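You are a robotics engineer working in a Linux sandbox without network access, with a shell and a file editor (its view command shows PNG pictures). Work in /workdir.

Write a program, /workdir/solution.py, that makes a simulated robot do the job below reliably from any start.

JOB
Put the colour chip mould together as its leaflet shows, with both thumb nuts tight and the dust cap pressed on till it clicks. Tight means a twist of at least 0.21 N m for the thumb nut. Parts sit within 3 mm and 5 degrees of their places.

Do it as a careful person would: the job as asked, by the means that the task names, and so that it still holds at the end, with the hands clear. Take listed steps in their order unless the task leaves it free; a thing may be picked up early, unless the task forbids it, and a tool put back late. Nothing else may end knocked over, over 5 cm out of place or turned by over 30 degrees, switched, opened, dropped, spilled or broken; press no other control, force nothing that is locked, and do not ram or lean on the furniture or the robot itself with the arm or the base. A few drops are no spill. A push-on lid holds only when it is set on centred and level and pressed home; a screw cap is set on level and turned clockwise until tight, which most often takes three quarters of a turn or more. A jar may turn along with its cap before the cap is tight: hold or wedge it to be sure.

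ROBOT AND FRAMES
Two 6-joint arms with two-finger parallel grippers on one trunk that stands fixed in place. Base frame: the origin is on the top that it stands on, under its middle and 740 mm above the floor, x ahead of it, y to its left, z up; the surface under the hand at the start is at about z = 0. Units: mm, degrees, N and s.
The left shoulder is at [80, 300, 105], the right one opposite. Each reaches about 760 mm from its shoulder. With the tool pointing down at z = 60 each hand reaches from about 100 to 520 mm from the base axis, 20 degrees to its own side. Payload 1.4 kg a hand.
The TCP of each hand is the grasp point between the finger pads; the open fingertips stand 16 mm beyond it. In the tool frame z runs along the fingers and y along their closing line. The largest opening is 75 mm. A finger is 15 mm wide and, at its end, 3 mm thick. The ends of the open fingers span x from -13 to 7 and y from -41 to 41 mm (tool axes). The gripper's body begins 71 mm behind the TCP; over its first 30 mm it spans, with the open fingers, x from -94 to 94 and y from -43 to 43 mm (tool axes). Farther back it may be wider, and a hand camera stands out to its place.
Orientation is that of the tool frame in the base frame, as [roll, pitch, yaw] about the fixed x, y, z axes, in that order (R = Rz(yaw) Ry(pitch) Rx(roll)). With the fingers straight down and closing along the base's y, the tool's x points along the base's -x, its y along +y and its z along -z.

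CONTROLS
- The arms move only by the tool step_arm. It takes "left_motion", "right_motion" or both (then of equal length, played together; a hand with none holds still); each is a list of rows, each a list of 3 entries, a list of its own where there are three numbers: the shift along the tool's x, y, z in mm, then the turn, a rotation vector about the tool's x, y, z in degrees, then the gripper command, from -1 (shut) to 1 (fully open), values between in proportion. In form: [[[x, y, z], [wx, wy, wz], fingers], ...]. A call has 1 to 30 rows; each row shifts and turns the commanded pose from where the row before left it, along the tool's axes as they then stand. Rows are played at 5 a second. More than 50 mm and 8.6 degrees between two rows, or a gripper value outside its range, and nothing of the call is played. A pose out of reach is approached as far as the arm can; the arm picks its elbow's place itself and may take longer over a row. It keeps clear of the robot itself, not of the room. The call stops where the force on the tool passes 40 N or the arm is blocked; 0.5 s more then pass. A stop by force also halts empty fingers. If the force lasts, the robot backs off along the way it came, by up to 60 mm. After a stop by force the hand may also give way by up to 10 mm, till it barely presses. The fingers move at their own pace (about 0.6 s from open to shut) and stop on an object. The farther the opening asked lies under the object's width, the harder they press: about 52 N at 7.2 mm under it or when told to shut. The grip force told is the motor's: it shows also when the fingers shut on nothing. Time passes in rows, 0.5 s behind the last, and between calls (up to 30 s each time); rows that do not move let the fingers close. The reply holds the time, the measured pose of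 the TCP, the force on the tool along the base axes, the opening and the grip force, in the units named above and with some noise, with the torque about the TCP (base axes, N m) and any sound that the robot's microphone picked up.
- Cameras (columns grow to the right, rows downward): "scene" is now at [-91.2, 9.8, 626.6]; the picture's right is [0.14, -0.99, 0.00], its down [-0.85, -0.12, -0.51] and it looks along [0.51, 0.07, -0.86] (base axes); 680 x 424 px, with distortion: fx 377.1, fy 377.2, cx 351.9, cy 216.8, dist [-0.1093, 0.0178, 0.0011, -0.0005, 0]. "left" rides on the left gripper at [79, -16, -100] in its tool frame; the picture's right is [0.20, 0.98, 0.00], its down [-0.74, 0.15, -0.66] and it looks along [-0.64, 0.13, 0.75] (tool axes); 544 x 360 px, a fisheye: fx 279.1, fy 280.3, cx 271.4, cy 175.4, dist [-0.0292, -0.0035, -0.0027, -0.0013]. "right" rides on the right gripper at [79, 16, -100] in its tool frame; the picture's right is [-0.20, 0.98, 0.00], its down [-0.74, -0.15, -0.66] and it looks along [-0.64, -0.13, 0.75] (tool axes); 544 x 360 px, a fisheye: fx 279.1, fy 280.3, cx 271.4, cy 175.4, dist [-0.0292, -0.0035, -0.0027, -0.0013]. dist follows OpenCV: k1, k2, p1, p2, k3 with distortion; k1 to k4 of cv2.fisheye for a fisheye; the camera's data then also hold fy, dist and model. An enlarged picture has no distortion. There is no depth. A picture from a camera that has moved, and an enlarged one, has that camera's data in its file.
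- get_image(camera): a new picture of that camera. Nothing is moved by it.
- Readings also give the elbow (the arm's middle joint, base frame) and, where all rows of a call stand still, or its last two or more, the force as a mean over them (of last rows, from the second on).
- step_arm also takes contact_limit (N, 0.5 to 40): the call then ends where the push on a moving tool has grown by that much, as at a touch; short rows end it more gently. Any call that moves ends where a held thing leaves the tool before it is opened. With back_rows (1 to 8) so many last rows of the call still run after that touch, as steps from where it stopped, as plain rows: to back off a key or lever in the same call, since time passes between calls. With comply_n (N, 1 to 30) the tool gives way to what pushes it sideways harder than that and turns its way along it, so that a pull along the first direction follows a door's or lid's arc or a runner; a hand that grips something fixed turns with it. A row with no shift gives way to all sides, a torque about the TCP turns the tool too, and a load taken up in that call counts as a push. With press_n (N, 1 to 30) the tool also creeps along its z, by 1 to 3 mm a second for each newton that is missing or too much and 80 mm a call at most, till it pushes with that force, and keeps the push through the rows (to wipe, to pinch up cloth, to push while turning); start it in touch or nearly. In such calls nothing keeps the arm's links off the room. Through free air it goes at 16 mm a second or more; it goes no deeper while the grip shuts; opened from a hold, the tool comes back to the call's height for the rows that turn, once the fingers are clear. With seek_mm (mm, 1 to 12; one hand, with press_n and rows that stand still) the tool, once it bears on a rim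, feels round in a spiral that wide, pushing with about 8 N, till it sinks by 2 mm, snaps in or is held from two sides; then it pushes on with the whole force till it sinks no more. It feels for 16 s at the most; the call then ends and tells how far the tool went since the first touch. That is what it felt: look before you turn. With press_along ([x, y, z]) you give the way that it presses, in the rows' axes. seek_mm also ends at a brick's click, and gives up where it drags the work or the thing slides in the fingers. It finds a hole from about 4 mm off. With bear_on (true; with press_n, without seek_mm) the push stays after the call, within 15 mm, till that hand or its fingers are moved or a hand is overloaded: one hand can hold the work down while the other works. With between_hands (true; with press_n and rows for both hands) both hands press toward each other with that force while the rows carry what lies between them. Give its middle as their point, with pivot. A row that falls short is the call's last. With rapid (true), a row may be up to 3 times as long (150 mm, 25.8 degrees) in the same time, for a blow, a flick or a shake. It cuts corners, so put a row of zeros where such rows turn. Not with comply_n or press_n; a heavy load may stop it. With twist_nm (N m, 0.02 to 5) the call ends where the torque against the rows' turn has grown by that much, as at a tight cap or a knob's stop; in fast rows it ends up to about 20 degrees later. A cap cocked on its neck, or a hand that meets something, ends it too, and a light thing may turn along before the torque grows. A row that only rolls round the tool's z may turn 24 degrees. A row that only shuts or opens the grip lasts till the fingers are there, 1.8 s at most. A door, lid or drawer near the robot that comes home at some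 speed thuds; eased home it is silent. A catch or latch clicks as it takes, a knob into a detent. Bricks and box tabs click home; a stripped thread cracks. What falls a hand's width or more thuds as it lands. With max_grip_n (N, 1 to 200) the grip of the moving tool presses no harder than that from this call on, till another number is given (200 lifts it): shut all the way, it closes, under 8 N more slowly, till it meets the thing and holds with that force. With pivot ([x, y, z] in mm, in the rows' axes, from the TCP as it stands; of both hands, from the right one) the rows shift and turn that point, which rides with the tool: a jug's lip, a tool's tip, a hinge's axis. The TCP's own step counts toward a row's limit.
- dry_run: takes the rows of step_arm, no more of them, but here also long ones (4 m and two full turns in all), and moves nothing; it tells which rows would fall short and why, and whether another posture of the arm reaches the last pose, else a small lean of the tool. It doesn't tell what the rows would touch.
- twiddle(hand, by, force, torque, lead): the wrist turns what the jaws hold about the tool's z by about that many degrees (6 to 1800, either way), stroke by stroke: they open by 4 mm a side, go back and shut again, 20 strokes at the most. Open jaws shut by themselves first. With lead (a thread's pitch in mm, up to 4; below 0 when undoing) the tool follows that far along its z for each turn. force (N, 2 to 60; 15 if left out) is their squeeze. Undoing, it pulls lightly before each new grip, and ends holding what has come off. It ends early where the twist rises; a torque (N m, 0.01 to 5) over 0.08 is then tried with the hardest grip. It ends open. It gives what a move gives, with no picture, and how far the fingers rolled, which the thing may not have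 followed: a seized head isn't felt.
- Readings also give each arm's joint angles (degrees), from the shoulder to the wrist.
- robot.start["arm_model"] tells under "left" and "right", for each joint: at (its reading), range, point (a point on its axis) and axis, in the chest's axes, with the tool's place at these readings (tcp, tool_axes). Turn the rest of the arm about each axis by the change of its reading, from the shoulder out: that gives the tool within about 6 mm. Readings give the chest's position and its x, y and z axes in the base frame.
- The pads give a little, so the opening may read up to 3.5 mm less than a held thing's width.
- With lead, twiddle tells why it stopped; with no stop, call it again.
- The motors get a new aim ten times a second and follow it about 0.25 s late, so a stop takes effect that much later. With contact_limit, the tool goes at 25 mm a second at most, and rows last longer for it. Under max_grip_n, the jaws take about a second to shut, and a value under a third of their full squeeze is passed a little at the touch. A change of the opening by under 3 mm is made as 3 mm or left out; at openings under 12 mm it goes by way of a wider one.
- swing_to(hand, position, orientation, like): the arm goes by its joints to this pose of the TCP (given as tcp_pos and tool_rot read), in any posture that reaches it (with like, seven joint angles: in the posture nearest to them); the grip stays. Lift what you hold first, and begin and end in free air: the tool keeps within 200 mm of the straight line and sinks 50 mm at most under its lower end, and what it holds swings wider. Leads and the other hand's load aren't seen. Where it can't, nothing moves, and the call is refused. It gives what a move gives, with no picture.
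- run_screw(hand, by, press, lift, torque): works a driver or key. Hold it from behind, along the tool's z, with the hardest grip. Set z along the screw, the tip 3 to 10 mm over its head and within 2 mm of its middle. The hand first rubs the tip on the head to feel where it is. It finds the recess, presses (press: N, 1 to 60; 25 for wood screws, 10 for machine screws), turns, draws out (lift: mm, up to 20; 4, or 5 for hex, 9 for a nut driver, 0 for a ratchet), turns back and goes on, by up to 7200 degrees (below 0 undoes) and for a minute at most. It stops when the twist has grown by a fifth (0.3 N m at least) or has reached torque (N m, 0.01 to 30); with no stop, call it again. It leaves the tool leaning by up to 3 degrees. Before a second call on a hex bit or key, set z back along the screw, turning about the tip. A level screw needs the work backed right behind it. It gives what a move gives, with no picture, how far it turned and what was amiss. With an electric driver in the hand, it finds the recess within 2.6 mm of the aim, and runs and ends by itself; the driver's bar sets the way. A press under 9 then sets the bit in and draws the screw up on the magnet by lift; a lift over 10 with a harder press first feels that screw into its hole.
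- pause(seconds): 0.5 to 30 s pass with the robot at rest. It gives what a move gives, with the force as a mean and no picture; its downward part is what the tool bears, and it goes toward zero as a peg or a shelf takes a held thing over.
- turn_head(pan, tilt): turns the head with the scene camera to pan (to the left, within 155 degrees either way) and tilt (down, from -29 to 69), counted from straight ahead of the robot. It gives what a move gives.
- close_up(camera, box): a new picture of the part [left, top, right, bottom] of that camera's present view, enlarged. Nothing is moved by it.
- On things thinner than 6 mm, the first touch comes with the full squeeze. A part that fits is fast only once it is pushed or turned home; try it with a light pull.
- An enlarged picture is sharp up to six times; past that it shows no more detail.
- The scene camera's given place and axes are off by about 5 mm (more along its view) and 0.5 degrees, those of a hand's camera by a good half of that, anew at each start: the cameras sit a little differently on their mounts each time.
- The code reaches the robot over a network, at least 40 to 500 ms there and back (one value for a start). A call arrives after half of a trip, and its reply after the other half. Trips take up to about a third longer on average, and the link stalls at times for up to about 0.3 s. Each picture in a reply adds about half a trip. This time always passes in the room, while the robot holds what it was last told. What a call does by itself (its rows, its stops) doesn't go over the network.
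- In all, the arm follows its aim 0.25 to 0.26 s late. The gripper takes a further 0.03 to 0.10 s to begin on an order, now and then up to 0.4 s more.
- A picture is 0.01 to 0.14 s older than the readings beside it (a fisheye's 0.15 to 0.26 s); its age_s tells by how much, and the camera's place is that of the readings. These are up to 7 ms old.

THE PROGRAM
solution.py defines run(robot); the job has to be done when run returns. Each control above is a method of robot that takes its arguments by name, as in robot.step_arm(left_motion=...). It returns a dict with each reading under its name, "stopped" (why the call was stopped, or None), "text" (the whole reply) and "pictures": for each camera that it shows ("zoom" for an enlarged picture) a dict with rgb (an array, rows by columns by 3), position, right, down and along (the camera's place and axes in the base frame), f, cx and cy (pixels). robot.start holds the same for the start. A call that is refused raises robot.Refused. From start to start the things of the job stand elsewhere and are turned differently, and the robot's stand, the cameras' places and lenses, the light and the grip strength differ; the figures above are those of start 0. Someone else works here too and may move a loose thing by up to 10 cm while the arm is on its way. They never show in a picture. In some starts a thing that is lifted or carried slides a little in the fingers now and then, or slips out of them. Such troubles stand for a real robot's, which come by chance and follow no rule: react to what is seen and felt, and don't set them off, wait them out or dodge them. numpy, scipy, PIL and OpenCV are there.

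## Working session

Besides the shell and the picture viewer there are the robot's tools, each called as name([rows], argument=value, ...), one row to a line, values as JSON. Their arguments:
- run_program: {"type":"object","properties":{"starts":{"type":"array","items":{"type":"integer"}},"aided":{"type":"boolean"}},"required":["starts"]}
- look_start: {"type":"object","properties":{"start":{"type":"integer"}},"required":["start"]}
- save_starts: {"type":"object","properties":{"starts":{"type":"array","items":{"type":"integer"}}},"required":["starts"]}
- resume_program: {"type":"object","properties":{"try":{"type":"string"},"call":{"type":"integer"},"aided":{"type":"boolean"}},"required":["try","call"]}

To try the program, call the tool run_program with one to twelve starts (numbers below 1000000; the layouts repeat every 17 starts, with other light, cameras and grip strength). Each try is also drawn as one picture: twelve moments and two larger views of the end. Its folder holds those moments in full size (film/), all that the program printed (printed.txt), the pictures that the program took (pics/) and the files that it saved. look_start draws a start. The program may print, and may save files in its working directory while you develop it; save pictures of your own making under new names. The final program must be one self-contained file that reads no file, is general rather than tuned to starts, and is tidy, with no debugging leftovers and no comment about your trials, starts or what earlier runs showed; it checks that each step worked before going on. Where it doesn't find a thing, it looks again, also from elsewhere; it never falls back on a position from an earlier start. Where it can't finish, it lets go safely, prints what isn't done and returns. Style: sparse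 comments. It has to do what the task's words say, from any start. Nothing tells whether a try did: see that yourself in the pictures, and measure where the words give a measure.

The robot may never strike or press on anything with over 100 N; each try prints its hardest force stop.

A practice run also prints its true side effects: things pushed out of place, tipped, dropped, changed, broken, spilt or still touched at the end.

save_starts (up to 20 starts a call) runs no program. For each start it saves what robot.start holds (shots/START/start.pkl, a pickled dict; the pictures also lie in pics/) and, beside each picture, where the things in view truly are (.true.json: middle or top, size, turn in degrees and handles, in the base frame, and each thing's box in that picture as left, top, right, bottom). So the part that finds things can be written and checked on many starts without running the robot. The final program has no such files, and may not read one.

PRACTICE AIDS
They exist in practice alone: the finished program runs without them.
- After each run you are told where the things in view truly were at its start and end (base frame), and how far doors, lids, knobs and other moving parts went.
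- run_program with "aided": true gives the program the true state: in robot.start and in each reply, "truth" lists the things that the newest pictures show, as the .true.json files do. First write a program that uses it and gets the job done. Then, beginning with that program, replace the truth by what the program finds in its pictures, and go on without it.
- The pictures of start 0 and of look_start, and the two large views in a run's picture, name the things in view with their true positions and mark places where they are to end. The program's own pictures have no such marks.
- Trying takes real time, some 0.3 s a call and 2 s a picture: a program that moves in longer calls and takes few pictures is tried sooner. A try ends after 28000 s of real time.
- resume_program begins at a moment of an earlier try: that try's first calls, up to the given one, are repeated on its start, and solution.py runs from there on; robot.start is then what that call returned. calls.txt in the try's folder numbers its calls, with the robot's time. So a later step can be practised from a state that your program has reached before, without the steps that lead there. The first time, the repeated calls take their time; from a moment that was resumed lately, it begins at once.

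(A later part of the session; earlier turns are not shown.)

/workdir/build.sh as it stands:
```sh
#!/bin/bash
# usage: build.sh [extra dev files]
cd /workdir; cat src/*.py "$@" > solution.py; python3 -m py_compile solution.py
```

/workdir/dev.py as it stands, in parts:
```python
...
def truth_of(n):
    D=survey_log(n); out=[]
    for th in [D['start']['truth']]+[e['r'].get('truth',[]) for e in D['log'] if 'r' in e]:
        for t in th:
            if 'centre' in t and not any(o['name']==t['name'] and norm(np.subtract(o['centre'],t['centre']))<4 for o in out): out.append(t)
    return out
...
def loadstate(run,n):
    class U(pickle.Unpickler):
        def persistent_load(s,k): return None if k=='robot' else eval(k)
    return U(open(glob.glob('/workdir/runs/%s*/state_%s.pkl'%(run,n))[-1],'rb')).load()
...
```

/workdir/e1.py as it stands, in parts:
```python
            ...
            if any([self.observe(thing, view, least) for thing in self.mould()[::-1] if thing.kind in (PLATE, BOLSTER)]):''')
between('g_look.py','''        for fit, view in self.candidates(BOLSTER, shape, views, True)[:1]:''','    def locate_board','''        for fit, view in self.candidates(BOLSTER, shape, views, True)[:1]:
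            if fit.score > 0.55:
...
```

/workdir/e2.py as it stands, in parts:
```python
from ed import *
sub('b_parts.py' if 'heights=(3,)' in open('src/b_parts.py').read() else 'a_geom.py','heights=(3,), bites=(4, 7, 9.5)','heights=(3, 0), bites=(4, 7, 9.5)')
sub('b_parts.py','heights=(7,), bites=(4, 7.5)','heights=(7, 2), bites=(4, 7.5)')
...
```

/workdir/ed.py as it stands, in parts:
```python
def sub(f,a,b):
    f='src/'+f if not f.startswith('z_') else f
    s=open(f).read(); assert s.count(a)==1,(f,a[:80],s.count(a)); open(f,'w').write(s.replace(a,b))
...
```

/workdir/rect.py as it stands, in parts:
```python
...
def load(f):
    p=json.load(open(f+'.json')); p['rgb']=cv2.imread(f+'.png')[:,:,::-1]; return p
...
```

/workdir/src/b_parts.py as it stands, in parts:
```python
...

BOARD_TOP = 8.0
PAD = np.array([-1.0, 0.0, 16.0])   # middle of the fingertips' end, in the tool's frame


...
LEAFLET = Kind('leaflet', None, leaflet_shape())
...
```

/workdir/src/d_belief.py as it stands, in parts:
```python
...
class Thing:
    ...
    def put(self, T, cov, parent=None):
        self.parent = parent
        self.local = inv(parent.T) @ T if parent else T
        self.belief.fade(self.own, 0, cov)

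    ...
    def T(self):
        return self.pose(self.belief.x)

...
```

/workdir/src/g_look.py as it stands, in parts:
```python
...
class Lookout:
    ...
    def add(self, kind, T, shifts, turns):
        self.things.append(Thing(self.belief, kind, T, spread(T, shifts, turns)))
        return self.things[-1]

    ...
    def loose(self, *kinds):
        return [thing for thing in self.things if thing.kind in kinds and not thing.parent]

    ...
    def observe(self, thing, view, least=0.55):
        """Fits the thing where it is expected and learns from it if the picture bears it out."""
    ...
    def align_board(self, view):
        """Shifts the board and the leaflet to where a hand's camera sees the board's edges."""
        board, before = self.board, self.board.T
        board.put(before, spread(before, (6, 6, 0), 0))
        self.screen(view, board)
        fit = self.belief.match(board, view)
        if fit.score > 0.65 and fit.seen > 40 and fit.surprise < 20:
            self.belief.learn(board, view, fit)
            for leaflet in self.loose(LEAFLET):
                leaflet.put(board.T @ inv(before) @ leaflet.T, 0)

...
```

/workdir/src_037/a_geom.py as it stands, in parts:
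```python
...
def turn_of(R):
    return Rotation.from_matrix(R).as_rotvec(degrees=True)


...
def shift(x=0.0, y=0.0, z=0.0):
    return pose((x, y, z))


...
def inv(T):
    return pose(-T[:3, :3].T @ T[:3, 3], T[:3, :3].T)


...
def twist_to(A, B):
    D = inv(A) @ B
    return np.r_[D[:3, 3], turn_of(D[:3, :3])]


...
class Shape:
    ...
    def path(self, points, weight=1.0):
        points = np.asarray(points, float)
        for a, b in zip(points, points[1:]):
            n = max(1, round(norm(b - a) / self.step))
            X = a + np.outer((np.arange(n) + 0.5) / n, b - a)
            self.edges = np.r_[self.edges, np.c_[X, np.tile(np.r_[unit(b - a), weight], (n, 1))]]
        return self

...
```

```bash
cd /workdir && cat src/i_job.py; cat z_debug.py; cat dev.py
```

```text
# ---------------------------------------------------------------- the job

class Job(Hands):
    def __init__(self, robot):
        super().__init__(robot)
        ends = np.eye(4), spin(z=180)
        self.base = base = Seat(BOLSTER, None, np.eye(4), 0)
        inserts = [Seat(INSERT, base, end @ shift(28.5, 0, 1), 12, 3.5) for end in ends]
        plate = Seat(PLATE, base, shift(z=21), 32.3)
        bush = Seat(BUSH, plate, shift(z=10.2), 13.8)
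        self.seats = [Seat(RUNNER, base, shift(z=1), 12), *inserts,
                      *(Seat(CORE_PIN, insert, shift(9.3, 11, 12), 14) for insert in inserts),
                      *(Seat(GUIDE_PIN, base, end @ shift(58, -16, 9), 12) for end in ends), plate,
                      *(Seat(NUT, base, end @ shift(80, 0, 44.4), 10.9, travel=7.5) for end in ends), bush,
                      Seat(RING, bush, shift(z=2.3), 20.2), Seat(CAP, bush, shift(z=18.8), 6.2, travel=1.8)]
        self.reviewed = self.clicked = False
        self.nuts, self.turns, self.unseen = {}, 0, {}

    def overview(self):
        """Parks the arms and turns the head to the board."""
        self.use(None)
        return self.head.face(self.board.T[:3, 3])

    def survey(self):
        del self.things[1:]
        self.board = self.bolster = None
        view = View(self.head.lens, self.head)
        for y in (0, 400, -400, None):
            if self.locate_board(view):
                break
            if y is None:
                raise Failed('the kit board is not in sight')
            view = self.head.face((300, y))
        view = self.overview()
        self.locate_board(view)
        self.observe(self.board, view, 0.45)
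        self.observe(self.add(LEAFLET, self.board.T @ shift(182, 0, 2), (8, 25, 0), (0, 0, 3)), view, 0.45)
        self.locate_cloths(view)
        tiles = self.find_bolster()
        self.scan(PLATE, tiles)
        self.scan_closely(PARTS[1:], tiles)
        self.base.part = self.bolster

    def find_bolster(self):
        for pan in (0, 120, -120):
            self.overview()
            self.head.face(self.board.T[:3, 3] + (0, pan, 0))
            tiles = self.tiles()
            if self.locate_bolster(tiles):
                return tiles
        raise Failed('the bolster is not in sight')

    def find(self, kind):
        """Looks for a loose part with the head, then with the hands, first where no camera has seen the table."""
        view = self.overview()
        self.scan_closely([kind], self.tiles())
        points, odds = self.hideouts(kind)
        odds[self.shown(view, points, 12)] *= 0.15
        unseen = self.unseen[kind] = self.unseen.get(kind, np.ones(len(points))) ** 0.8
        near = np.exp(-(norm(points[:, None] - points, axis=2) / 70) ** 2)
        for yaw in (0, 50, -50) * 8:
            if self.loose(kind):
                return
            best = (near @ (odds * unseen)).argmax()
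            unseen *= 1 - 0.6 * near[best]
            if arm := self.peer_any(points[best], yaw):
                view = arm.look(points[best] + corners([-120, -120, 0], [120, 120, 30]))
                for strict in (True, False):
                    self.scan(kind, [view], strict, 0.6 if strict else 0.68)
                unseen[self.shown(view, points, 40)] *= 0.1
        if not self.loose(kind):
            self.misled[kind].clear()
            del self.unseen[kind]
            raise Failed(f'no {kind.name} is in sight')

    def unseat(self, part):
        """Takes a part to be loose again, wherever it now seems to be."""
        part.put(part.T, spread(part.T, 3, 5))
        for seat in self.seats:
            if seat.part is part:
                seat.part = None
                self.turns = 0 if seat.kind is NUT else self.turns

    def forget(self, thing):
        super().forget(thing)
        self.unseat(thing)

    def free_hands(self):
        for arm in self.arms:
            if arm.load:
                self.put_back(arm)
            elif arm not in self.parked:
                arm.grip(min(75, arm.opening + 10))
                arm.trace([drawn_back(arm.T, np.clip(130 - arm.T[2, 3], 0, 50))], 10)

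    def recover(self, trouble):
        """Frees the hands after a mishap and finds what has gone astray."""
        if self.attempt:
            self.planner.spurned.append(self.attempt)
            self.attempt = None
        self.free_hands()
        if isinstance(trouble, Lost) and trouble.part is self.bolster:
            self.find_bolster()
        elif isinstance(trouble, Lost) and trouble.part in self.mould():
            self.unseat(trouble.part)
        elif isinstance(trouble, Lost) and trouble.part in self.things:
            trouble.part.misses += isinstance(trouble, Missed)
            if not isinstance(trouble, Missed) or trouble.part.misses > 2:
                self.forget(trouble.part)

    def install(self, kind, seats):
        """Brings a part of this kind one move nearer to one of the seats."""
        if not self.loose(kind):
            self.find(kind)
        for part in self.loose(kind):
            for seat in seats:
                if seat.has(part, 9, 15) and any(self.confirm(view, part, seat) for view in self.views_of(part)):
                    return
        moves = {part: self.plan(part, seats) for part in self.loose(kind)}
        part = min(moves, key=lambda part: getattr(moves[part], 'cost', np.inf))
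        move = self.approach(part, seats, moves[part])
        self.take(part, move)
        self.unseen.pop(kind, None)
        if move.seat is None:
            return self.put_down(move)
        arm, seat = move.arm, seats[move.seat]
        arm.snapped = False
        self.insert(move, seat)
        self.release(arm, move.opening[1], seat.T[:3, 2])
        self.clicked = kind is CAP and arm.snapped
        self.confirm(arm.look(self.outline(part, 30)), part, seat)

    def review(self):
        """Checks that all parts set so far are still in their seats."""
        doubtful = [seat for seat in self.seats if seat.part]
        for view in self.views_of(self.bolster):
            self.sight_mould(view)
            for seat in doubtful:
                seat.part.loosen(0.3, 0.3)
            doubtful = [seat for seat in doubtful if not (self.observe(seat.part, view, 0.5) and seat.has(seat.part, 3, 5))]
            if not doubtful:
                break
        for seat in doubtful:
            if seat.part:
                self.forget(seat.part)
        self.reviewed = True

    def screw_down(self, seats):
        """Winds both nuts nearly home before either is tightened, so that the plate stays level."""
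        seat = seats[self.turns % 2]
        if seat.part not in self.nuts:
            self.nuts[seat.part] = Nut(self, seat)
        self.nuts[seat.part].work(tight=self.turns > 0)
        self.turns += 1

    def press(self, cap):
        """Presses the cap with the shut fingers till it snaps on, and then on its high side if it leans."""
        arm, facing, _ = self.face_axis(cap.T @ shift(z=24), 0)

        def at(height):
            return pose(apply(cap.T, (0, 0, 8 + height)) - 6 * lean, facing[:3, :3]) @ pose(-PAD)

        def look():
            view = arm.look(self.outline(cap, 45))
            self.sight_mould(view)
            cap.loosen((0.7, 0.7, 1), 1)
            if not self.observe(cap, view):
                raise Lost(cap)

        lean = np.zeros(3)
        arm.grip(0, 200)
        self.travel(arm, at(30))
        look()
        for _ in range(3):
            arm.go(at(10), 1.5)
            arm.go(at(2), 0.7)
            self.bear_down(arm, at, 20 if self.clicked else 31, arm.force)
            self.clicked |= arm.snapped
            arm.trace([at(30)], 8)
            look()
            off = cap.parent.T[:3, :3] @ (cap.local[:3, 3] * (1, 1, 0))
            if not self.clicked or norm(off) < 2:
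                return
            lean = unit(off)

    def next_step(self):
        """What is to be done next, in the leaflet's order, and the way to do it."""
        nuts = [seat for seat in self.seats if seat.kind is NUT]
        if not self.base.part:
            return 'finding the kit', self.survey
        for arm in self.arms:
            if arm not in self.calibrated:
                return f'learning the errors of the {arm.name} arm', lambda: self.calibrate(arm)
        for seat in self.seats:
            if seat.kind is BUSH and self.turns < 4:
                return f'turning the thumb nuts, round {self.turns + 1}', lambda: self.screw_down(nuts)
            if seat.kind is PLATE and not self.reviewed:
                return 'checking the parts under the top plate', self.review
            if not seat.part:
                seats = [other for other in self.seats if other.kind is seat.kind and not other.part]
                return f'setting in the {seat.kind.name}', lambda: self.install(seat.kind, seats)
        if not self.clicked:
            return 'pressing the dust cap on', lambda: self.press(self.seats[-1].part)

    def build(self):
        tries, trouble = Counter(), None
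        while step := self.next_step():
            name, action = step
            tries[name] += 1
            if tries[name] > 40:
                raise Failed(f'{name} and all after it ({trouble})')
            try:
                if trouble:
                    trouble = self.recover(trouble)
                else:
                    action()
                    self.attempt = None
            except Exception as failure:
                trouble = failure

    def withdraw(self):
        self.free_hands()
        self.use(None)


def run(robot):
    job = Job(robot)
    try:
        job.build()
        print('The mould is together, its nuts are tight and the cap has clicked.')
    except Failed as trouble:
        print('Not done:', trouble)
    for _ in range(3):
        try:
            return job.withdraw()
        except Exception as trouble:
            print('The hands are not parked:', trouble)


# ---- dev only: logging
import time as _time, pickle as _pickle
_N=[0];_LOG=open('log.txt','w');_T0=_time.time()
np.set_printoptions(suppress=True,linewidth=200,precision=1)
def _p(*a): print('%5.0f'%(_time.time()-_T0),*a,file=_LOG,flush=True)
def _save(view,items,label):
    im=np.clip(view.rgb,0,255).astype(np.uint8)
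    for shape,T,col in items:
        rows=view.outline(shape,T)
        if len(rows):
            for u,v in view.pixels(apply(T,rows[:,:3])): im[int(round(v)),int(round(u))]=col
    im=np.ascontiguousarray(im[:,:,::-1]);_N[0]+=1
    cv2.putText(im,'%d %s'%(_N[0],label),(4,18),0,.6,(0,255,255),1);cv2.imwrite('o%03d.jpg'%_N[0],im,[1,92]);return _N[0]
def _wrap(cls,name,after=None,before=None):
    f=getattr(cls,name)
    def g(self,*a,**k):
        if before: before(self,*a,**k)
        r=f(self,*a,**k)
        if after: after(r,self,*a,**k)
        return r
    setattr(cls,name,g)
_TR=[[]]
def _tr(kind,T):
    c=[t for t in _TR[0] if 'centre' in t and kind.name in t['name']]
    if not c: return ''
    t=min(c,key=lambda t:norm(T[:3,3]-t['centre']));return 'TRUE %s t%s y%s'%(np.array(t['centre']).astype(int),t.get('tilt'),t.get('yaw'))
def _match(fit,self,thing,view):
    T=thing.T;d=twist_to(T,fit.T);R=T[:3,:3]
    n=_save(view,[(thing.shape,T,(255,0,0)),(thing.shape,fit.T,(0,255,0))],'%s %.2f'%(thing.kind.name,fit.score))
    _p('  o%d %s score %.2f seen %.0f sur %.0f d'%(n,thing.kind.name,fit.score,fit.seen,fit.surprise),R@d[:3],R@d[3:],'at',fit.T[:3,3],_tr(thing.kind,fit.T))
_wrap(Belief,'match',_match)
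_polish=polish
def polish(kind,shape,hits,view,favourite=None,fully=True):
    flips=fully
    fit=_polish(kind,shape,hits,view,favourite,flips)
    if isinstance(view.camera,Arm) and flips and (favourite is not None or fit.score>.6):
        n=_save(view,[(shape,fit.T,(0,255,0))],'polish %s %.2f'%(kind.name,fit.score))
        _p('  o%d polish %s %.2f'%(n,kind.name,fit.score),fit.T[:3,3],'axis',fit.T[:3,2]*10,_tr(kind,fit.T))
    return fit
def _plan(m,self,part,*a):
    if m is None: return _p('plan NONE',part.kind.name,part.T[:3,3],part.T[:3,2]*10)
    T=part.T@m.take;G=m.goal@m.leave
    _p('plan',part.kind.name,m.arm.name,'cost %.1f'%m.cost,'from',T[:3,3],'z',T[:3,2]*10,'to',G[:3,3],'z',G[:3,2]*10,'seat',m.seat,m.opening)
_wrap(Planner,'plan',_plan)
_wrap(Arm,'grip',lambda r,s,o,*a:_p('  grip',s.name,o,'->',s.opening,s.reply[s.name+'_grasp_force']))
def _go(r,s,T,*a,**k): _p('  go',T[:3,3],'miss',s.T[:3,3]-T[:3,3],turn_of(s.T[:3,:3]@T[:3,:3].T),'lag',s.lag)
_wrap(Arm,'go',_go)
_wrap(Hands,'height',lambda r,s,arm,seat:_p('  height %.1f'%r,'off',apply(inv(seat.T),arm.load.T[:3,3])[:2],'F',arm.reply[arm.name+'_contact_force']))
_trace=Arm.trace
def trace(s,poses,step=25.0,still=1,**o):
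    _trace(s,poses,step,still,**o)
    if step==3 and still==2: _p('  bear',s.T[:3,3],'aim',poses[-1][:3,3],'F',s.force)
Arm.trace=trace
_wrap(Hands,'stir',before=lambda s,arm,T,r,k:_p('  stir',r))
_wrap(Hands,'check_load',lambda r,s,arm,v:_p('  held',arm.load.local[:3,3],'axis',arm.load.local[:3,2]*57.3))
def _inst(r,s,view,part,seat): _p('INSTALLED' if seat.part else 'NOT SEATED',part.kind.name,twist_to(seat.T,part.T),'clock',view.camera.reply['clock'],'call',_CALLS[0])
_wrap(Hands,'confirm',_inst)
import traceback as _tb
_wrap(Job,'recover',before=lambda s,t:_p('TROUBLE',t,'call',_CALLS[0],'in',[f.name for f in _tb.extract_tb(t.__traceback__) if f.name not in('g','<lambda>','build')],*([] if isinstance(t,Failed) else ['BUG',''.join(_tb.format_exception(t))])))
_CALLS=[0]
class _Count:
    def __init__(s,r): s._r=r
    def __getattr__(s,n):
        f=getattr(s._r,n)
        if n in('start','Refused'): return f
        def g(*a,**k):
            _CALLS[0]+=1;r=f(*a,**k)
            if r.get('pictures'): _TR[0]=r.get('truth') or []
            return r
        return g
_run=run
_STATE=None
class _P(_pickle.Pickler):
    def persistent_id(s,o):
        if isinstance(o,_Count): return 'robot'
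        if isinstance(o,(type,Kind)):
            return next((k for k,v in globals().items() if v is o and k[0]!='_'),None)
        if isinstance(o,Shape):
            return next((k+'.shape' for k,v in globals().items() if isinstance(v,Kind) and v.shape is o),None)
def _dump(job,tag):
    job.calls=_CALLS[0]
    for c in (job.head,*job.arms):
        c.lens=dict(c.lens);c.lens['rgb']=np.zeros(c.lens['rgb'].shape,np.uint8)
    for a in job.arms: a.reply={k:v for k,v in a.reply.items() if k not in('pictures','truth')}
    with open('state_%d.pkl'%_CALLS[0],'wb') as f: _P(f).dump(job)
    _p('STATE',tag,_CALLS[0])
def run(robot):
    robot=_Count(robot)
    if _STATE is None: return _run(robot)
    import io,zlib,base64
    class U(_pickle.Unpickler):
        def persistent_load(s,k): return robot if k=='robot' else eval(k)
    job=U(io.BytesIO(zlib.decompress(base64.b64decode(_STATE)))).load();_CALLS[0]=job.calls
    if isinstance(job.misled,list):
        job.misled=defaultdict(list)
        for t in job.belief.things: t.sighted,t.misses=False,0
    job.__dict__.setdefault('unseen',{})
    try: _resumed(job)
    except Failed as t: print('Not done:',t)
def _resumed(job): job.build();job.withdraw()
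_LAST=[None]
def _step(r,s):
    key=(r and r[0],sum(bool(x.part) for x in s.seats))
    if key!=_LAST[0] and s.base.part and not any(a.load for a in s.arms): _LAST[0]=key;_dump(s,r and r[0])
_wrap(Job,'next_step',_step)
_wrap(Nut,'look',lambda r,s:_p('  nut turned %.0f z %.2f'%(s.turned,s.part.local[2,3])))
_wrap(Nut,'tighten',lambda r,s:_p('TIGHT',s.arm.name,s.span,'turned %.0f'%s.turned,_TW[-14:]))
_TW=[]
_wrap(Arm,'note',lambda r,s,reply:_TW.append(reply[s.name+'_ft_torque'][2]))
_wrap(Job,'press',lambda r,s,cap:_p('PRESS',s.clicked,cap.local[:3,3]))
_wrap(Job,'review',lambda r,s:_p('REVIEW',[bool(x.part) for x in s.seats[:7]]))
_wrap(Job,'withdraw',before=lambda s:_p('END',s.next_step() and s.next_step()[0],'cpu %.0f'%_time.process_time(),'clock',s.arms[0].reply['clock'],'calls',_CALLS[0]))
_TROUBLES=[0]
def _cap(s,t):
    _TROUBLES[0]+=1
    if _TROUBLES[0]>_MAXT: _p('END too many troubles','cpu %.0f'%_time.process_time());raise SystemExit('too many troubles')
_MAXT=16
_wrap(Job,'recover',before=_cap)
def _note(r,s,reply):
    for line in reply.get('text','').split('\n'):
        if 'heard' in line: _p('  SOUND',line,reply[s.name+'_contact_force'])
    if reply.get('stopped'): _p('  STOPPED',reply['stopped'])
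_wrap(Arm,'note',_note)
_wrap(Hands,'calibrate',lambda r,s,arm:_p('CAL',arm.name,s.belief.x[arm.lens_slots]))
def _truthcheck(r,s):
    th=[t for t in s.robot.get_image(camera='scene').get('truth',[]) if 'centre' in t]
    tb=[t for t in th if 'bolster' in t['name']]
    out='SURVEY missing %s'%[k.name for k in PARTS if s.missing(k)]
    if tb:
        off=s.bolster.T[:3,3]-(np.array(tb[0]['centre'])-(0,0,12));out+=' off %s'%off
        for p in s.loose(*PARTS):
            d=min([norm(p.T[:3,3]-off-t['centre']) for t in th if t['name']==p.kind.name]+[999])
            if d>15: out+=' FALSE %s %s'%(p.kind.name,p.T[:3,3])
    _p(out)
_wrap(Job,'survey',_truthcheck)
def _scanned(r,s,kind,views,*a,**k):
    if views and isinstance(views[0].camera,Head): _p('scan',kind.name,len(views),[p.T[:3,3].round().tolist() for p in s.loose(kind)])
_wrap(Lookout,'scan',_scanned)
import os
os.environ['OMP_NUM_THREADS']=os.environ['OPENBLAS_NUM_THREADS']='1'
import glob,pickle,json,sys,os
for _f in sorted(glob.glob('/workdir/src/*.py')): exec(compile(open(_f).read(),_f,'exec'),globals())
np.set_printoptions(suppress=True,linewidth=170,precision=2)
def load(f):
    p=json.load(open(f+'.json')); p['rgb']=cv2.imread(f+'.png')[:,:,::-1].copy(); return p
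def draw(view,items,k=1,gain=1.0):
    im=np.clip(view.rgb*gain,0,255).astype(np.uint8)
    if k!=1: im=cv2.resize(im,None,fx=k,fy=k,interpolation=cv2.INTER_CUBIC)
    for it in items:
        shape,T=it[:2]; col=it[2] if len(it)>2 else (0,255,0)
        rows=view.outline(shape,T)
        if len(rows):
            for u,v in (view.pixels(apply(T,rows[:,:3]))+.5)*k-.5: im[int(round(v)),int(round(u))]=col
    return im
def montage(ims,out,cols=3,labels=None,scale=1):
    h=max(i.shape[0] for i in ims);w=max(i.shape[1] for i in ims)
    W=np.zeros((h*((len(ims)+cols-1)//cols),w*min(cols,len(ims)),3),np.uint8)
    for n,i in enumerate(ims):
        i=np.ascontiguousarray(i).astype(np.uint8)
        if labels: cv2.putText(i,str(labels[n]),(4,16),0,.5/min(scale,1)**.5,(255,255,0),1)
        W[(n//cols)*h:(n//cols)*h+i.shape[0],(n%cols)*w:(n%cols)*w+i.shape[1]]=i
    if scale!=1: W=cv2.resize(W,None,fx=scale,fy=scale,interpolation=cv2.INTER_AREA)
    cv2.imwrite(out,W[:,:,::-1])
def rpose(r,h): return pose(r[h+'_tcp_pos'],Rotation.from_euler('xyz',r[h+'_tool_rot'],degrees=True).as_matrix())
class Fixed:
    def __init__(s,T): s.T=T;s.belief=Belief();s.lens_slots=[]
    def eye(s,x,lens): return s.T
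def view_of(pic,eye=None): return View(pic,Fixed(camera_pose(pic) if eye is None else eye))
class FakeRobot:
    def __init__(s,n): s.start=pickle.load(open('/workdir/shots/%d/start.pkl'%n,'rb'))
KINDS={k.name:k for k in(RUNNER,INSERT,CORE_PIN,GUIDE_PIN,PLATE,NUT,BUSH,RING,CAP)}
def survey_log(n):
    return pickle.load(open(glob.glob('/workdir/runs/00[678]_start%d/log.pkl'%n)[0],'rb'))
def truth_of(n):
    D=survey_log(n); out=[]
    for th in [D['start']['truth']]+[e['r'].get('truth',[]) for e in D['log'] if 'r' in e]:
        for t in th:
            if 'centre' in t and not any(o['name']==t['name'] and norm(np.subtract(o['centre'],t['centre']))<4 for o in out): out.append(t)
    return out
def truth_job(n):
    J=Job(FakeRobot(n)); th=truth_of(n)
    by=[t for t in th if t['name']=='top plate'][0]['centre'][1]+20
    J.board=J.add(BOARD,shift(315,by),0,0);J.add(LEAFLET,shift(497,by,2),0,0)
    for t in th:
        if 'yaw' not in t: continue
        T=pose(t['centre'],turn([0,0,t['yaw']]))
        if t['name']=='mould bolster': J.bolster=J.add(BOLSTER,raised(T,-12),1,1)
        elif t['name'] in KINDS: J.add(KINDS[t['name']],T@spin(y=t['tilt'] if KINDS[t['name']].turned else 0),3,5)
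    return J
def loadstate(run,n):
    class U(pickle.Unpickler):
        def persistent_load(s,k): return None if k=='robot' else eval(k)
    return U(open(glob.glob('/workdir/runs/%s*/state_%s.pkl'%(run,n))[-1],'rb')).load()
import re
def pic_of(run,n):
    d=sorted(glob.glob('/workdir/runs/%s*'%run))[-1];c=d+'/thumbs.pkl'
    th=lambda f:cv2.resize(cv2.imread(f),(40,40),interpolation=cv2.INTER_AREA)[3:].astype(np.int16)
    if not os.path.exists(c): pickle.dump({f[:-4]:th(f) for f in glob.glob(d+'/pics/*zoom.png')},open(c,'wb'))
    T=pickle.load(open(c,'rb'));o=th(d+'/o%03d.jpg'%n)
    return min(T,key=lambda f:np.abs(T[f]-o).mean())
def state_before(run,n):
    d=sorted(glob.glob('/workdir/runs/%s*'%run))[-1];s=None
    for l in open(d+'/log.txt'):
        if 'STATE' in l: s=l.split()[-1]
        if ' o%d '%n in l: break
    return loadstate(run,s or min(int(re.findall(r'state_(\d+)',f)[0]) for f in glob.glob(d+'/state_*')))
def replay(run,n,J=None):
    J=J or state_before(run,n);pic=load(pic_of(run,n))
    if pic['rgb'].shape[0]!=pic['rgb'].shape[1]: return J,View(pic,J.head)
    C=camera_pose(pic)
    def fitness(arm):
        T=C@inv(arm.seat);q=arm.chain.joints(T);return norm(twist_to(arm.chain.tool(q),T))+1e3*(arm.chain.slack(q)<-5)
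    arm=min(J.arms,key=fitness);arm.stand(C@inv(arm.seat));return J,View(pic,arm)
def fresh(J):
    J.things[0].shape=STAND.shape;J.planner.spurned=[];J.misled=defaultdict(list);J.attempt=None;J.use=lambda a:None
    return J
_ASK=[0]
def _can(s,legs,*poses):
    _ASK[0]+=1;return True
def offline(): Arm.can=_can
def route(J,p,seats=None):
    import time
    seats=seats or [s for s in J.seats if s.kind is p.kind and not s.part]
    t=time.time();_ASK[0]=0;m=J.plan(p,seats)
    print(p.kind.name,p.T[:3,3],p.T[:3,2],'%.1fs'%(time.time()-t),'asked',_ASK[0])
    if m:
        T=p.T@m.take;G=m.goal@m.leave
        print('   ',m.arm.name,'cost %.1f own %.1f'%(m.cost,J.planner.own_cost(m.arm,T)),T[:3,3].round(),'z',T[:3,2],'x',T[:3,0],m.arm.joints(T).round(),'->',G[:3,3].round(),G[:3,2],m.goal[:3,2],m.seat,m.opening)
    return m
```

```bash
cd /workdir && ls shots | tr '\n' ' '; echo; python3 - <<'E'
import json,glob
for n in (0,1,2,3,7,12):
    f=glob.glob('shots/%d/pics/*scene*.true.json'%n)
    if not f: print(n,'none');continue
    t=json.load(open(f[0]))
    t=t if isinstance(t,list) else t.get('things',t)
    print(n,[(x['name'],x.get('centre',x.get('top')),x.get('size'),x.get('yaw')) for x in t if any(k in x['name'] for k in('leaf','board','tray','sheet'))])
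print([x['name'] for x in t])
E
ls runs | tail -12
```

```text
0 1 10 11 12 13 14 15 16 2 3 4 5 6 7 8 9 
0 []
1 []
2 [('blue kit board', [315.0, 115.0, 12.0], [640.0, 300.0, 24.0], -90.0)]
3 []
7 [('blue kit board', [315.0, -85.0, 12.0], [640.0, 300.0, 24.0], -90.0), ('mould leaflet', [590.0, -102.0, 133.0], [420.0, 193.0, 265.0], -90.0)]
12 []
['mould bolster', 'cavity insert', 'guide pin', 'core pin', 'cavity insert', 'guide pin', 'core pin', 'runner block', 'top plate', 'sprue bush', 'locating ring', 'dust cap', 'thumb nut', 'thumb nut', 'orange t-shirt', 'folded orange t-shirt']
036_start146
036_start149
037_start141
038_start140
039_start155
039_start156
039_start159
039_start160
039_start162
039_start163
039_start165
039_start167
```

```bash
cd /workdir && time python3 t25.py
```

```text
039_start156 99 board moved [-7.9  -0.05  0.  ] eye moved [2.   1.4  2.96] shrink 0.003 1.4s
core pin [ 486.65 -139.21    8.84] [ 0.83 -0.08  0.55] 7.1s asked 1
    right cost 73.8 own 0.0 [ 482. -139.   21.] z [ 0.43 -0.05 -0.9 ] x [-0.9   0.09 -0.44] [ 24.  29.  93.  34. 103.  26.] -> [206. -40.  26.] [ 0.07 -0.11 -0.99] [-0.5   0.87  0.  ] None [22, 22]
039_start156 109 board moved [-5.07 -9.88  0.  ] eye moved [0.72 4.06 3.96] shrink 0.014 0.9s
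core pin [ 482.43 -134.88    4.81] [ 0.99 -0.14  0.01] 7.1s asked 1
    right cost 74.8 own 0.0 [ 478. -134.   18.] z [ 0.39 -0.06 -0.92] x [-0.91  0.13 -0.39] [ 24.  31.  91.  37. 102.  29.] -> [213. -56.  26.] [-0.19  0.33 -0.92] [-0.5   0.87  0.  ] None [22, 22]
039_start156 106 board moved [-7.23 -4.32  0.  ] eye moved [1.86 2.69 2.17] shrink 0.036 0.9s
core pin [ 480.49 -134.46    4.66] [ 0.99 -0.14  0.01] 6.5s asked 1
    right cost 73.6 own 0.0 [ 476. -134.   18.] z [ 0.39 -0.06 -0.92] x [-0.91  0.13 -0.4 ] [ 24.  30.  91.  37. 102.  29.] -> [211. -50.  26.] [-0.19  0.33 -0.92] [-0.5   0.87  0.  ] None [22, 22]
039_start156 115 board moved [-7.31 -1.45  0.  ] eye moved [2.38 3.47 3.65] shrink 0.030 0.8s
core pin [ 480.75 -131.76    4.7 ] [ 0.99 -0.14  0.01] 6.3s asked 1
    right cost 73.7 own 0.0 [ 476. -131.   18.] z [ 0.39 -0.05 -0.92] x [-0.91  0.13 -0.39] [ 24.  30.  91.  37. 103.  29.] -> [211. -47.  26.] [-0.19  0.33 -0.92] [-0.5   0.87  0.  ] None [22, 22]
039_start167 130 board moved [-3.9   0.02  0.  ] eye moved [-0.05  0.27  1.11] shrink 0.024 0.7s
core pin [476.89 113.68   4.66] [ 0.83 -0.55  0.01] 0.8s asked 0
039_start167 136 board moved [0.12 0.17 0.  ] eye moved [-0.14  0.08  1.99] shrink 0.008 1.1s
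core pin [481.12 113.76   4.84] [-0.84  0.55 -0.02] 1.7s asked 0
    left cost 78.4 own 0.0 [474. 119.  18.] z [ 0.33 -0.22 -0.92] x [-0.77  0.5  -0.4 ] [ 22.  31.  90.  36.  83. -13.] -> [331. 170.  26.] [ 0.   -0.38 -0.92] [0. 1. 0.] None [14, 22]
039_start165 87 board moved [-2.58  0.    0.  ] eye moved [ 1.02 -0.28  3.01] shrink 0.008 0.7s
core pin [484.39 255.56   4.8 ] [ 1.   -0.01  0.01] 1.7s asked 0
    left cost 69.1 own 0.0 [480. 256.  18.] z [ 0.4  -0.   -0.92] x [-0.92  0.01 -0.4 ] [  7.  22. 104.  27.  92.   7.] -> [333. 170.  26.] [ 0.   -0.38 -0.92] [0. 1. 0.] None [22, 22]
039_start163 119 board moved [-1.64 -0.01  0.  ] eye moved [ 0.93 -0.27  1.5 ] shrink -0.017 1.0s
guide pin [490.03 270.01   6.29] [ 1.    0.09 -0.  ] 1.3s asked 0
    left cost 65.1 own 0.0 [478. 269.  20.] z [ 0.38  0.03 -0.93] x [-0.92 -0.08 -0.38] [  5.  23. 102.  31.  94.  10.] -> [332. 192.  27.] [ 0.   -0.38 -0.92] [0. 1. 0.] None [24, 24]
real	0m40.976s
user	0m40.579s
sys	0m0.367s
```

```bash
cd /workdir && cat > t26.py <<'E'
from dev import *
for n in range(17):
    th=truth_of(n)
    print(n,[(t['name'][:8],t['centre'],t.get('yaw')) for t in th if 'leaf' in t['name'] or 'board' in t['name']], [t['centre'] for t in th if t['name']=='top plate'])
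for d in sorted(glob.glob('runs/03[69]*')):
    run=os.path.basename(d);s=min(int(re.findall(r'state_(\d+)',f)[0]) for f in glob.glob(d+'/state_*'))
    J=loadstate(run,s);L=J.loose(LEAFLET)[0]
    print(run,J.board.T[:3,3],turn_of(J.board.T[:3,:3]),twist_to(J.board.T,L.T))
E
python3 t26.py
```

```text
0 [('blue kit', [315.0, -35.0, 12.0], -90.0)] [[390.0, -55.0, 23.0]]
1 [] [[390.0, -55.0, 23.0]]
2 [('blue kit', [315.0, 115.0, 12.0], -90.0)] [[390.0, 95.0, 23.0]]
3 [] [[390.0, -5.0, 23.0]]
4 [('blue kit', [315.0, 15.0, 12.0], -90.0)] [[390.0, -5.0, 23.0]]
5 [] [[390.0, -5.0, 23.0]]
6 [] [[390.0, -205.0, 23.0]]
7 [('blue kit', [315.0, -85.0, 12.0], -90.0), ('mould le', [590.0, -102.0, 133.0], -90.0)] [[390.0, -105.0, 23.0]]
8 [('blue kit', [315.0, 15.0, 12.0], -90.0)] [[390.0, -5.0, 23.0]]
9 [('blue kit', [315.0, -85.0, 12.0], -90.0)] [[390.0, -105.0, 23.0]]
10 [] [[389.0, 7.0, 23.0]]
11 [('blue kit', [315.0, 15.0, 12.0], -90.0)] [[390.0, -5.0, 23.0]]
12 [] [[390.0, -5.0, 23.0]]
13 [] [[387.0, 2.0, 23.0]]
14 [] [[390.0, -5.0, 23.0]]
15 [('blue kit', [315.0, -85.0, 12.0], -90.0)] [[390.0, -105.0, 23.0]]
16 [('blue kit', [312.0, -69.0, 12.0], -91.0)] [[386.0, -90.0, 23.0]]
036_start136 [323.31 -42.48   0.  ] [ 0.   0.  -0.3] [184.31  -3.26   2.     0.     0.     0.18]
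036_start137 [326.62 -37.98   0.  ] [ 0.    0.   -0.19] [174.89  -0.81   2.     0.     0.     0.19]
036_start140 [320.86  10.23   0.  ] [ 0.    0.   -0.22] [175.29 -24.93   2.     0.     0.    -0.16]
036_start141 [322.32  20.24   0.  ] [0.   0.   0.39] [183.8   -2.41   2.     0.     0.     0.31]
036_start144 [327.9   15.03   0.  ] [ 0.    0.   -0.05] [183.6   -2.45   2.     0.     0.     0.38]
036_start145 [328.54 -81.88   0.  ] [ 0.    0.   -0.11] [176.91  -3.91   2.     0.     0.    -0.55]
036_start146 [327.21  28.32   0.  ] [ 0.    0.   -0.25] [175.85 -11.11   2.     0.     0.     0.19]
036_start149 [316.79  26.61   0.  ] [ 0.    0.   -1.13] [177.31  -4.01   2.     0.     0.     1.01]
039_start155 [323.03 112.86   0.  ] [ 0.    0.   -0.21] [174.47   1.31   2.     0.     0.    -0.16]
039_start156 [321.03  18.82   0.  ] [0.   0.   0.32] [184.37  -3.28   2.     0.     0.     0.29]
039_start159 [ 321.22 -187.37    0.  ] [ 0.    0.   -0.28] [184.4    0.51   2.     0.     0.     0.58]
039_start160 [329.49 -89.95   0.  ] [0.   0.   0.11] [184.12 -16.86   2.     0.     0.     0.24]
039_start162 [321.52 -84.92   0.  ] [0.   0.   0.32] [175.48  -8.92   2.     0.     0.    -0.66]
039_start163 [319.4   29.55   0.  ] [ 0.    0.   -0.33] [176.34 -10.84   2.     0.     0.     0.1 ]
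039_start165 [323.19  14.91   0.  ] [ 0.    0.   -0.14] [174.66  -3.87   2.     0.     0.     0.35]
039_start167 [316.02  10.     0.  ] [ 0.    0.   -0.11] [177.68  48.69   2.     0.     0.    -0.05]
```

```bash
cd /workdir && python3 - <<'E'
from ed import *
sub('g_look.py','''                leaflet.put(board.T @ inv(before) @ leaflet.T, 0)''','''                leaflet.put(board.T @ shift(LEAFLET_FOOT, (inv(before) @ leaflet.T)[1, 3], 2), 0)''')
sub('b_parts.py','''BOARD_TOP = 8.0
''','''BOARD_TOP = 8.0
LEAFLET_FOOT = 180.0   # from the board's middle
''') if 'BOARD_TOP = 8.0' in open('src/b_parts.py').read() else print('??')
sub('i_job.py','''        self.observe(self.add(LEAFLET, self.board.T @ shift(182, 0, 2), (8, 25, 0), (0, 0, 3)), view, 0.45)''','''        self.observe(self.add(LEAFLET, self.board.T @ shift(LEAFLET_FOOT, 0, 2), (8, 25, 0), (0, 0, 3)), view, 0.45)''')
E
python3 t25.py
```

```text
039_start156 99 board moved [-7.13 -0.05  0.  ] eye moved [1.31 1.46 4.25] shrink 0.010 1.0s
core pin [ 486.25 -139.05   10.99] [ 0.8  -0.07  0.6 ] 6.8s asked 1
    right cost 74.0 own 0.0 [ 481. -139.   23.] z [ 0.49 -0.05 -0.87] x [-0.87  0.08 -0.49] [ 24.  26.  97.  28. 104.  26.] -> [207. -40.  26.] [ 0.07 -0.11 -0.99] [-0.5   0.87  0.  ] None [22, 22]
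039_start156 109 board moved [-5.03 -9.91  0.  ] eye moved [0.69 4.05 4.  ] shrink 0.015 0.8s
core pin [ 482.44 -134.91    4.81] [ 0.99 -0.14  0.01] 6.8s asked 1
    right cost 74.8 own 0.0 [ 478. -134.   18.] z [ 0.39 -0.06 -0.92] x [-0.91  0.13 -0.39] [ 24.  31.  90.  37. 102.  29.] -> [213. -56.  26.] [-0.19  0.33 -0.92] [-0.5   0.87  0.  ] None [22, 22]
039_start156 106 board moved [-6.93 -4.64  0.  ] eye moved [1.52 2.58 2.33] shrink 0.046 0.7s
core pin [ 480.58 -134.6     4.6 ] [-0.99  0.13  0.  ] 6.7s asked 1
    right cost 73.8 own 0.0 [ 476. -134.   18.] z [ 0.38 -0.05 -0.92] x [-0.92  0.12 -0.38] [ 24.  31.  90.  38. 102.  29.] -> [211. -51.  26.] [-0.19  0.33 -0.92] [-0.5   0.87  0.  ] None [22, 22]
039_start156 115 board moved [-7.19 -1.65  0.  ] eye moved [2.07 3.37 3.82] shrink 0.039 0.7s
core pin [ 480.71 -131.8     4.65] [-0.99  0.13  0.  ] 6.6s asked 1
    right cost 73.7 own 0.0 [ 476. -131.   18.] z [ 0.38 -0.05 -0.92] x [-0.92  0.12 -0.38] [ 24.  31.  90.  38. 102.  29.] -> [211. -48.  26.] [-0.19  0.33 -0.92] [-0.5   0.87  0.  ] None [22, 22]
039_start167 130 board moved [-3.99  0.02  0.  ] eye moved [-0.05  0.27  1.05] shrink 0.023 0.9s
core pin [476.81 113.73   4.66] [ 0.83 -0.55  0.01] 1.4s asked 0
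    left cost 73.1 own 0.0 [473. 116.  18.] z [ 0.33 -0.22 -0.92] x [-0.77  0.51 -0.39] [ 22.  32.  90.  36.  83. -13.] -> [327. 166.  26.] [ 0.   -0.38 -0.92] [0. 1. 0.] None [17, 22]
039_start167 136 board moved [ 1.31 -0.55  0.  ] eye moved [ 0.26 -0.15  1.92] shrink 0.032 1.3s
core pin [480.39 113.63   7.37] [ 0.79 -0.56  0.26] 2.0s asked 0
    left cost 74.5 own 0.0 [477. 116.  20.] z [ 0.31 -0.22 -0.92] x [-0.76  0.53 -0.38] [ 22.  33.  87.  39.  82. -15.] -> [332. 162.  26.] [ 0.   -0.13 -0.99] [0. 1. 0.] None [22, 22]
039_start165 87 board moved [-2.58  0.    0.  ] eye moved [ 1.02 -0.28  3.01] shrink 0.008 0.8s
core pin [484.39 255.56   4.8 ] [ 1.   -0.01  0.01] 1.8s asked 0
    left cost 69.1 own 0.0 [480. 256.  18.] z [ 0.4  -0.   -0.92] x [-0.92  0.01 -0.4 ] [  7.  22. 104.  27.  92.   7.] -> [333. 170.  26.] [ 0.   -0.38 -0.92] [0. 1. 0.] None [22, 22]
039_start163 119 board moved [-1.64 -0.01  0.  ] eye moved [ 0.93 -0.27  1.5 ] shrink -0.017 1.0s
guide pin [490.03 270.01   6.29] [ 1.    0.09 -0.  ] 1.4s asked 0
    left cost 65.1 own 0.0 [478. 269.  20.] z [ 0.38  0.03 -0.93] x [-0.92 -0.08 -0.38] [  5.  23. 102.  31.  94.  10.] -> [332. 192.  27.] [ 0.   -0.38 -0.92] [0. 1. 0.] None [24, 24]
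```

```bash
cd /workdir && cp -r src src_040 && ./build.sh z_debug.py && python3 -c "
import solution" && rm -f log.txt && cat lg.sh
```

```text
#!/bin/bash
# key lines of a run log
for d in "$@"; do for f in runs/$d*/log.txt; do echo "== $f"; grep -E "SURVEY|REVIEW|TROUBLE|INSTALLED|NOT SEATED|STOPPED|SOUND|stir|TIGHT|PRESS|END" $f | cut -c1-${W:-150}; done; done
```

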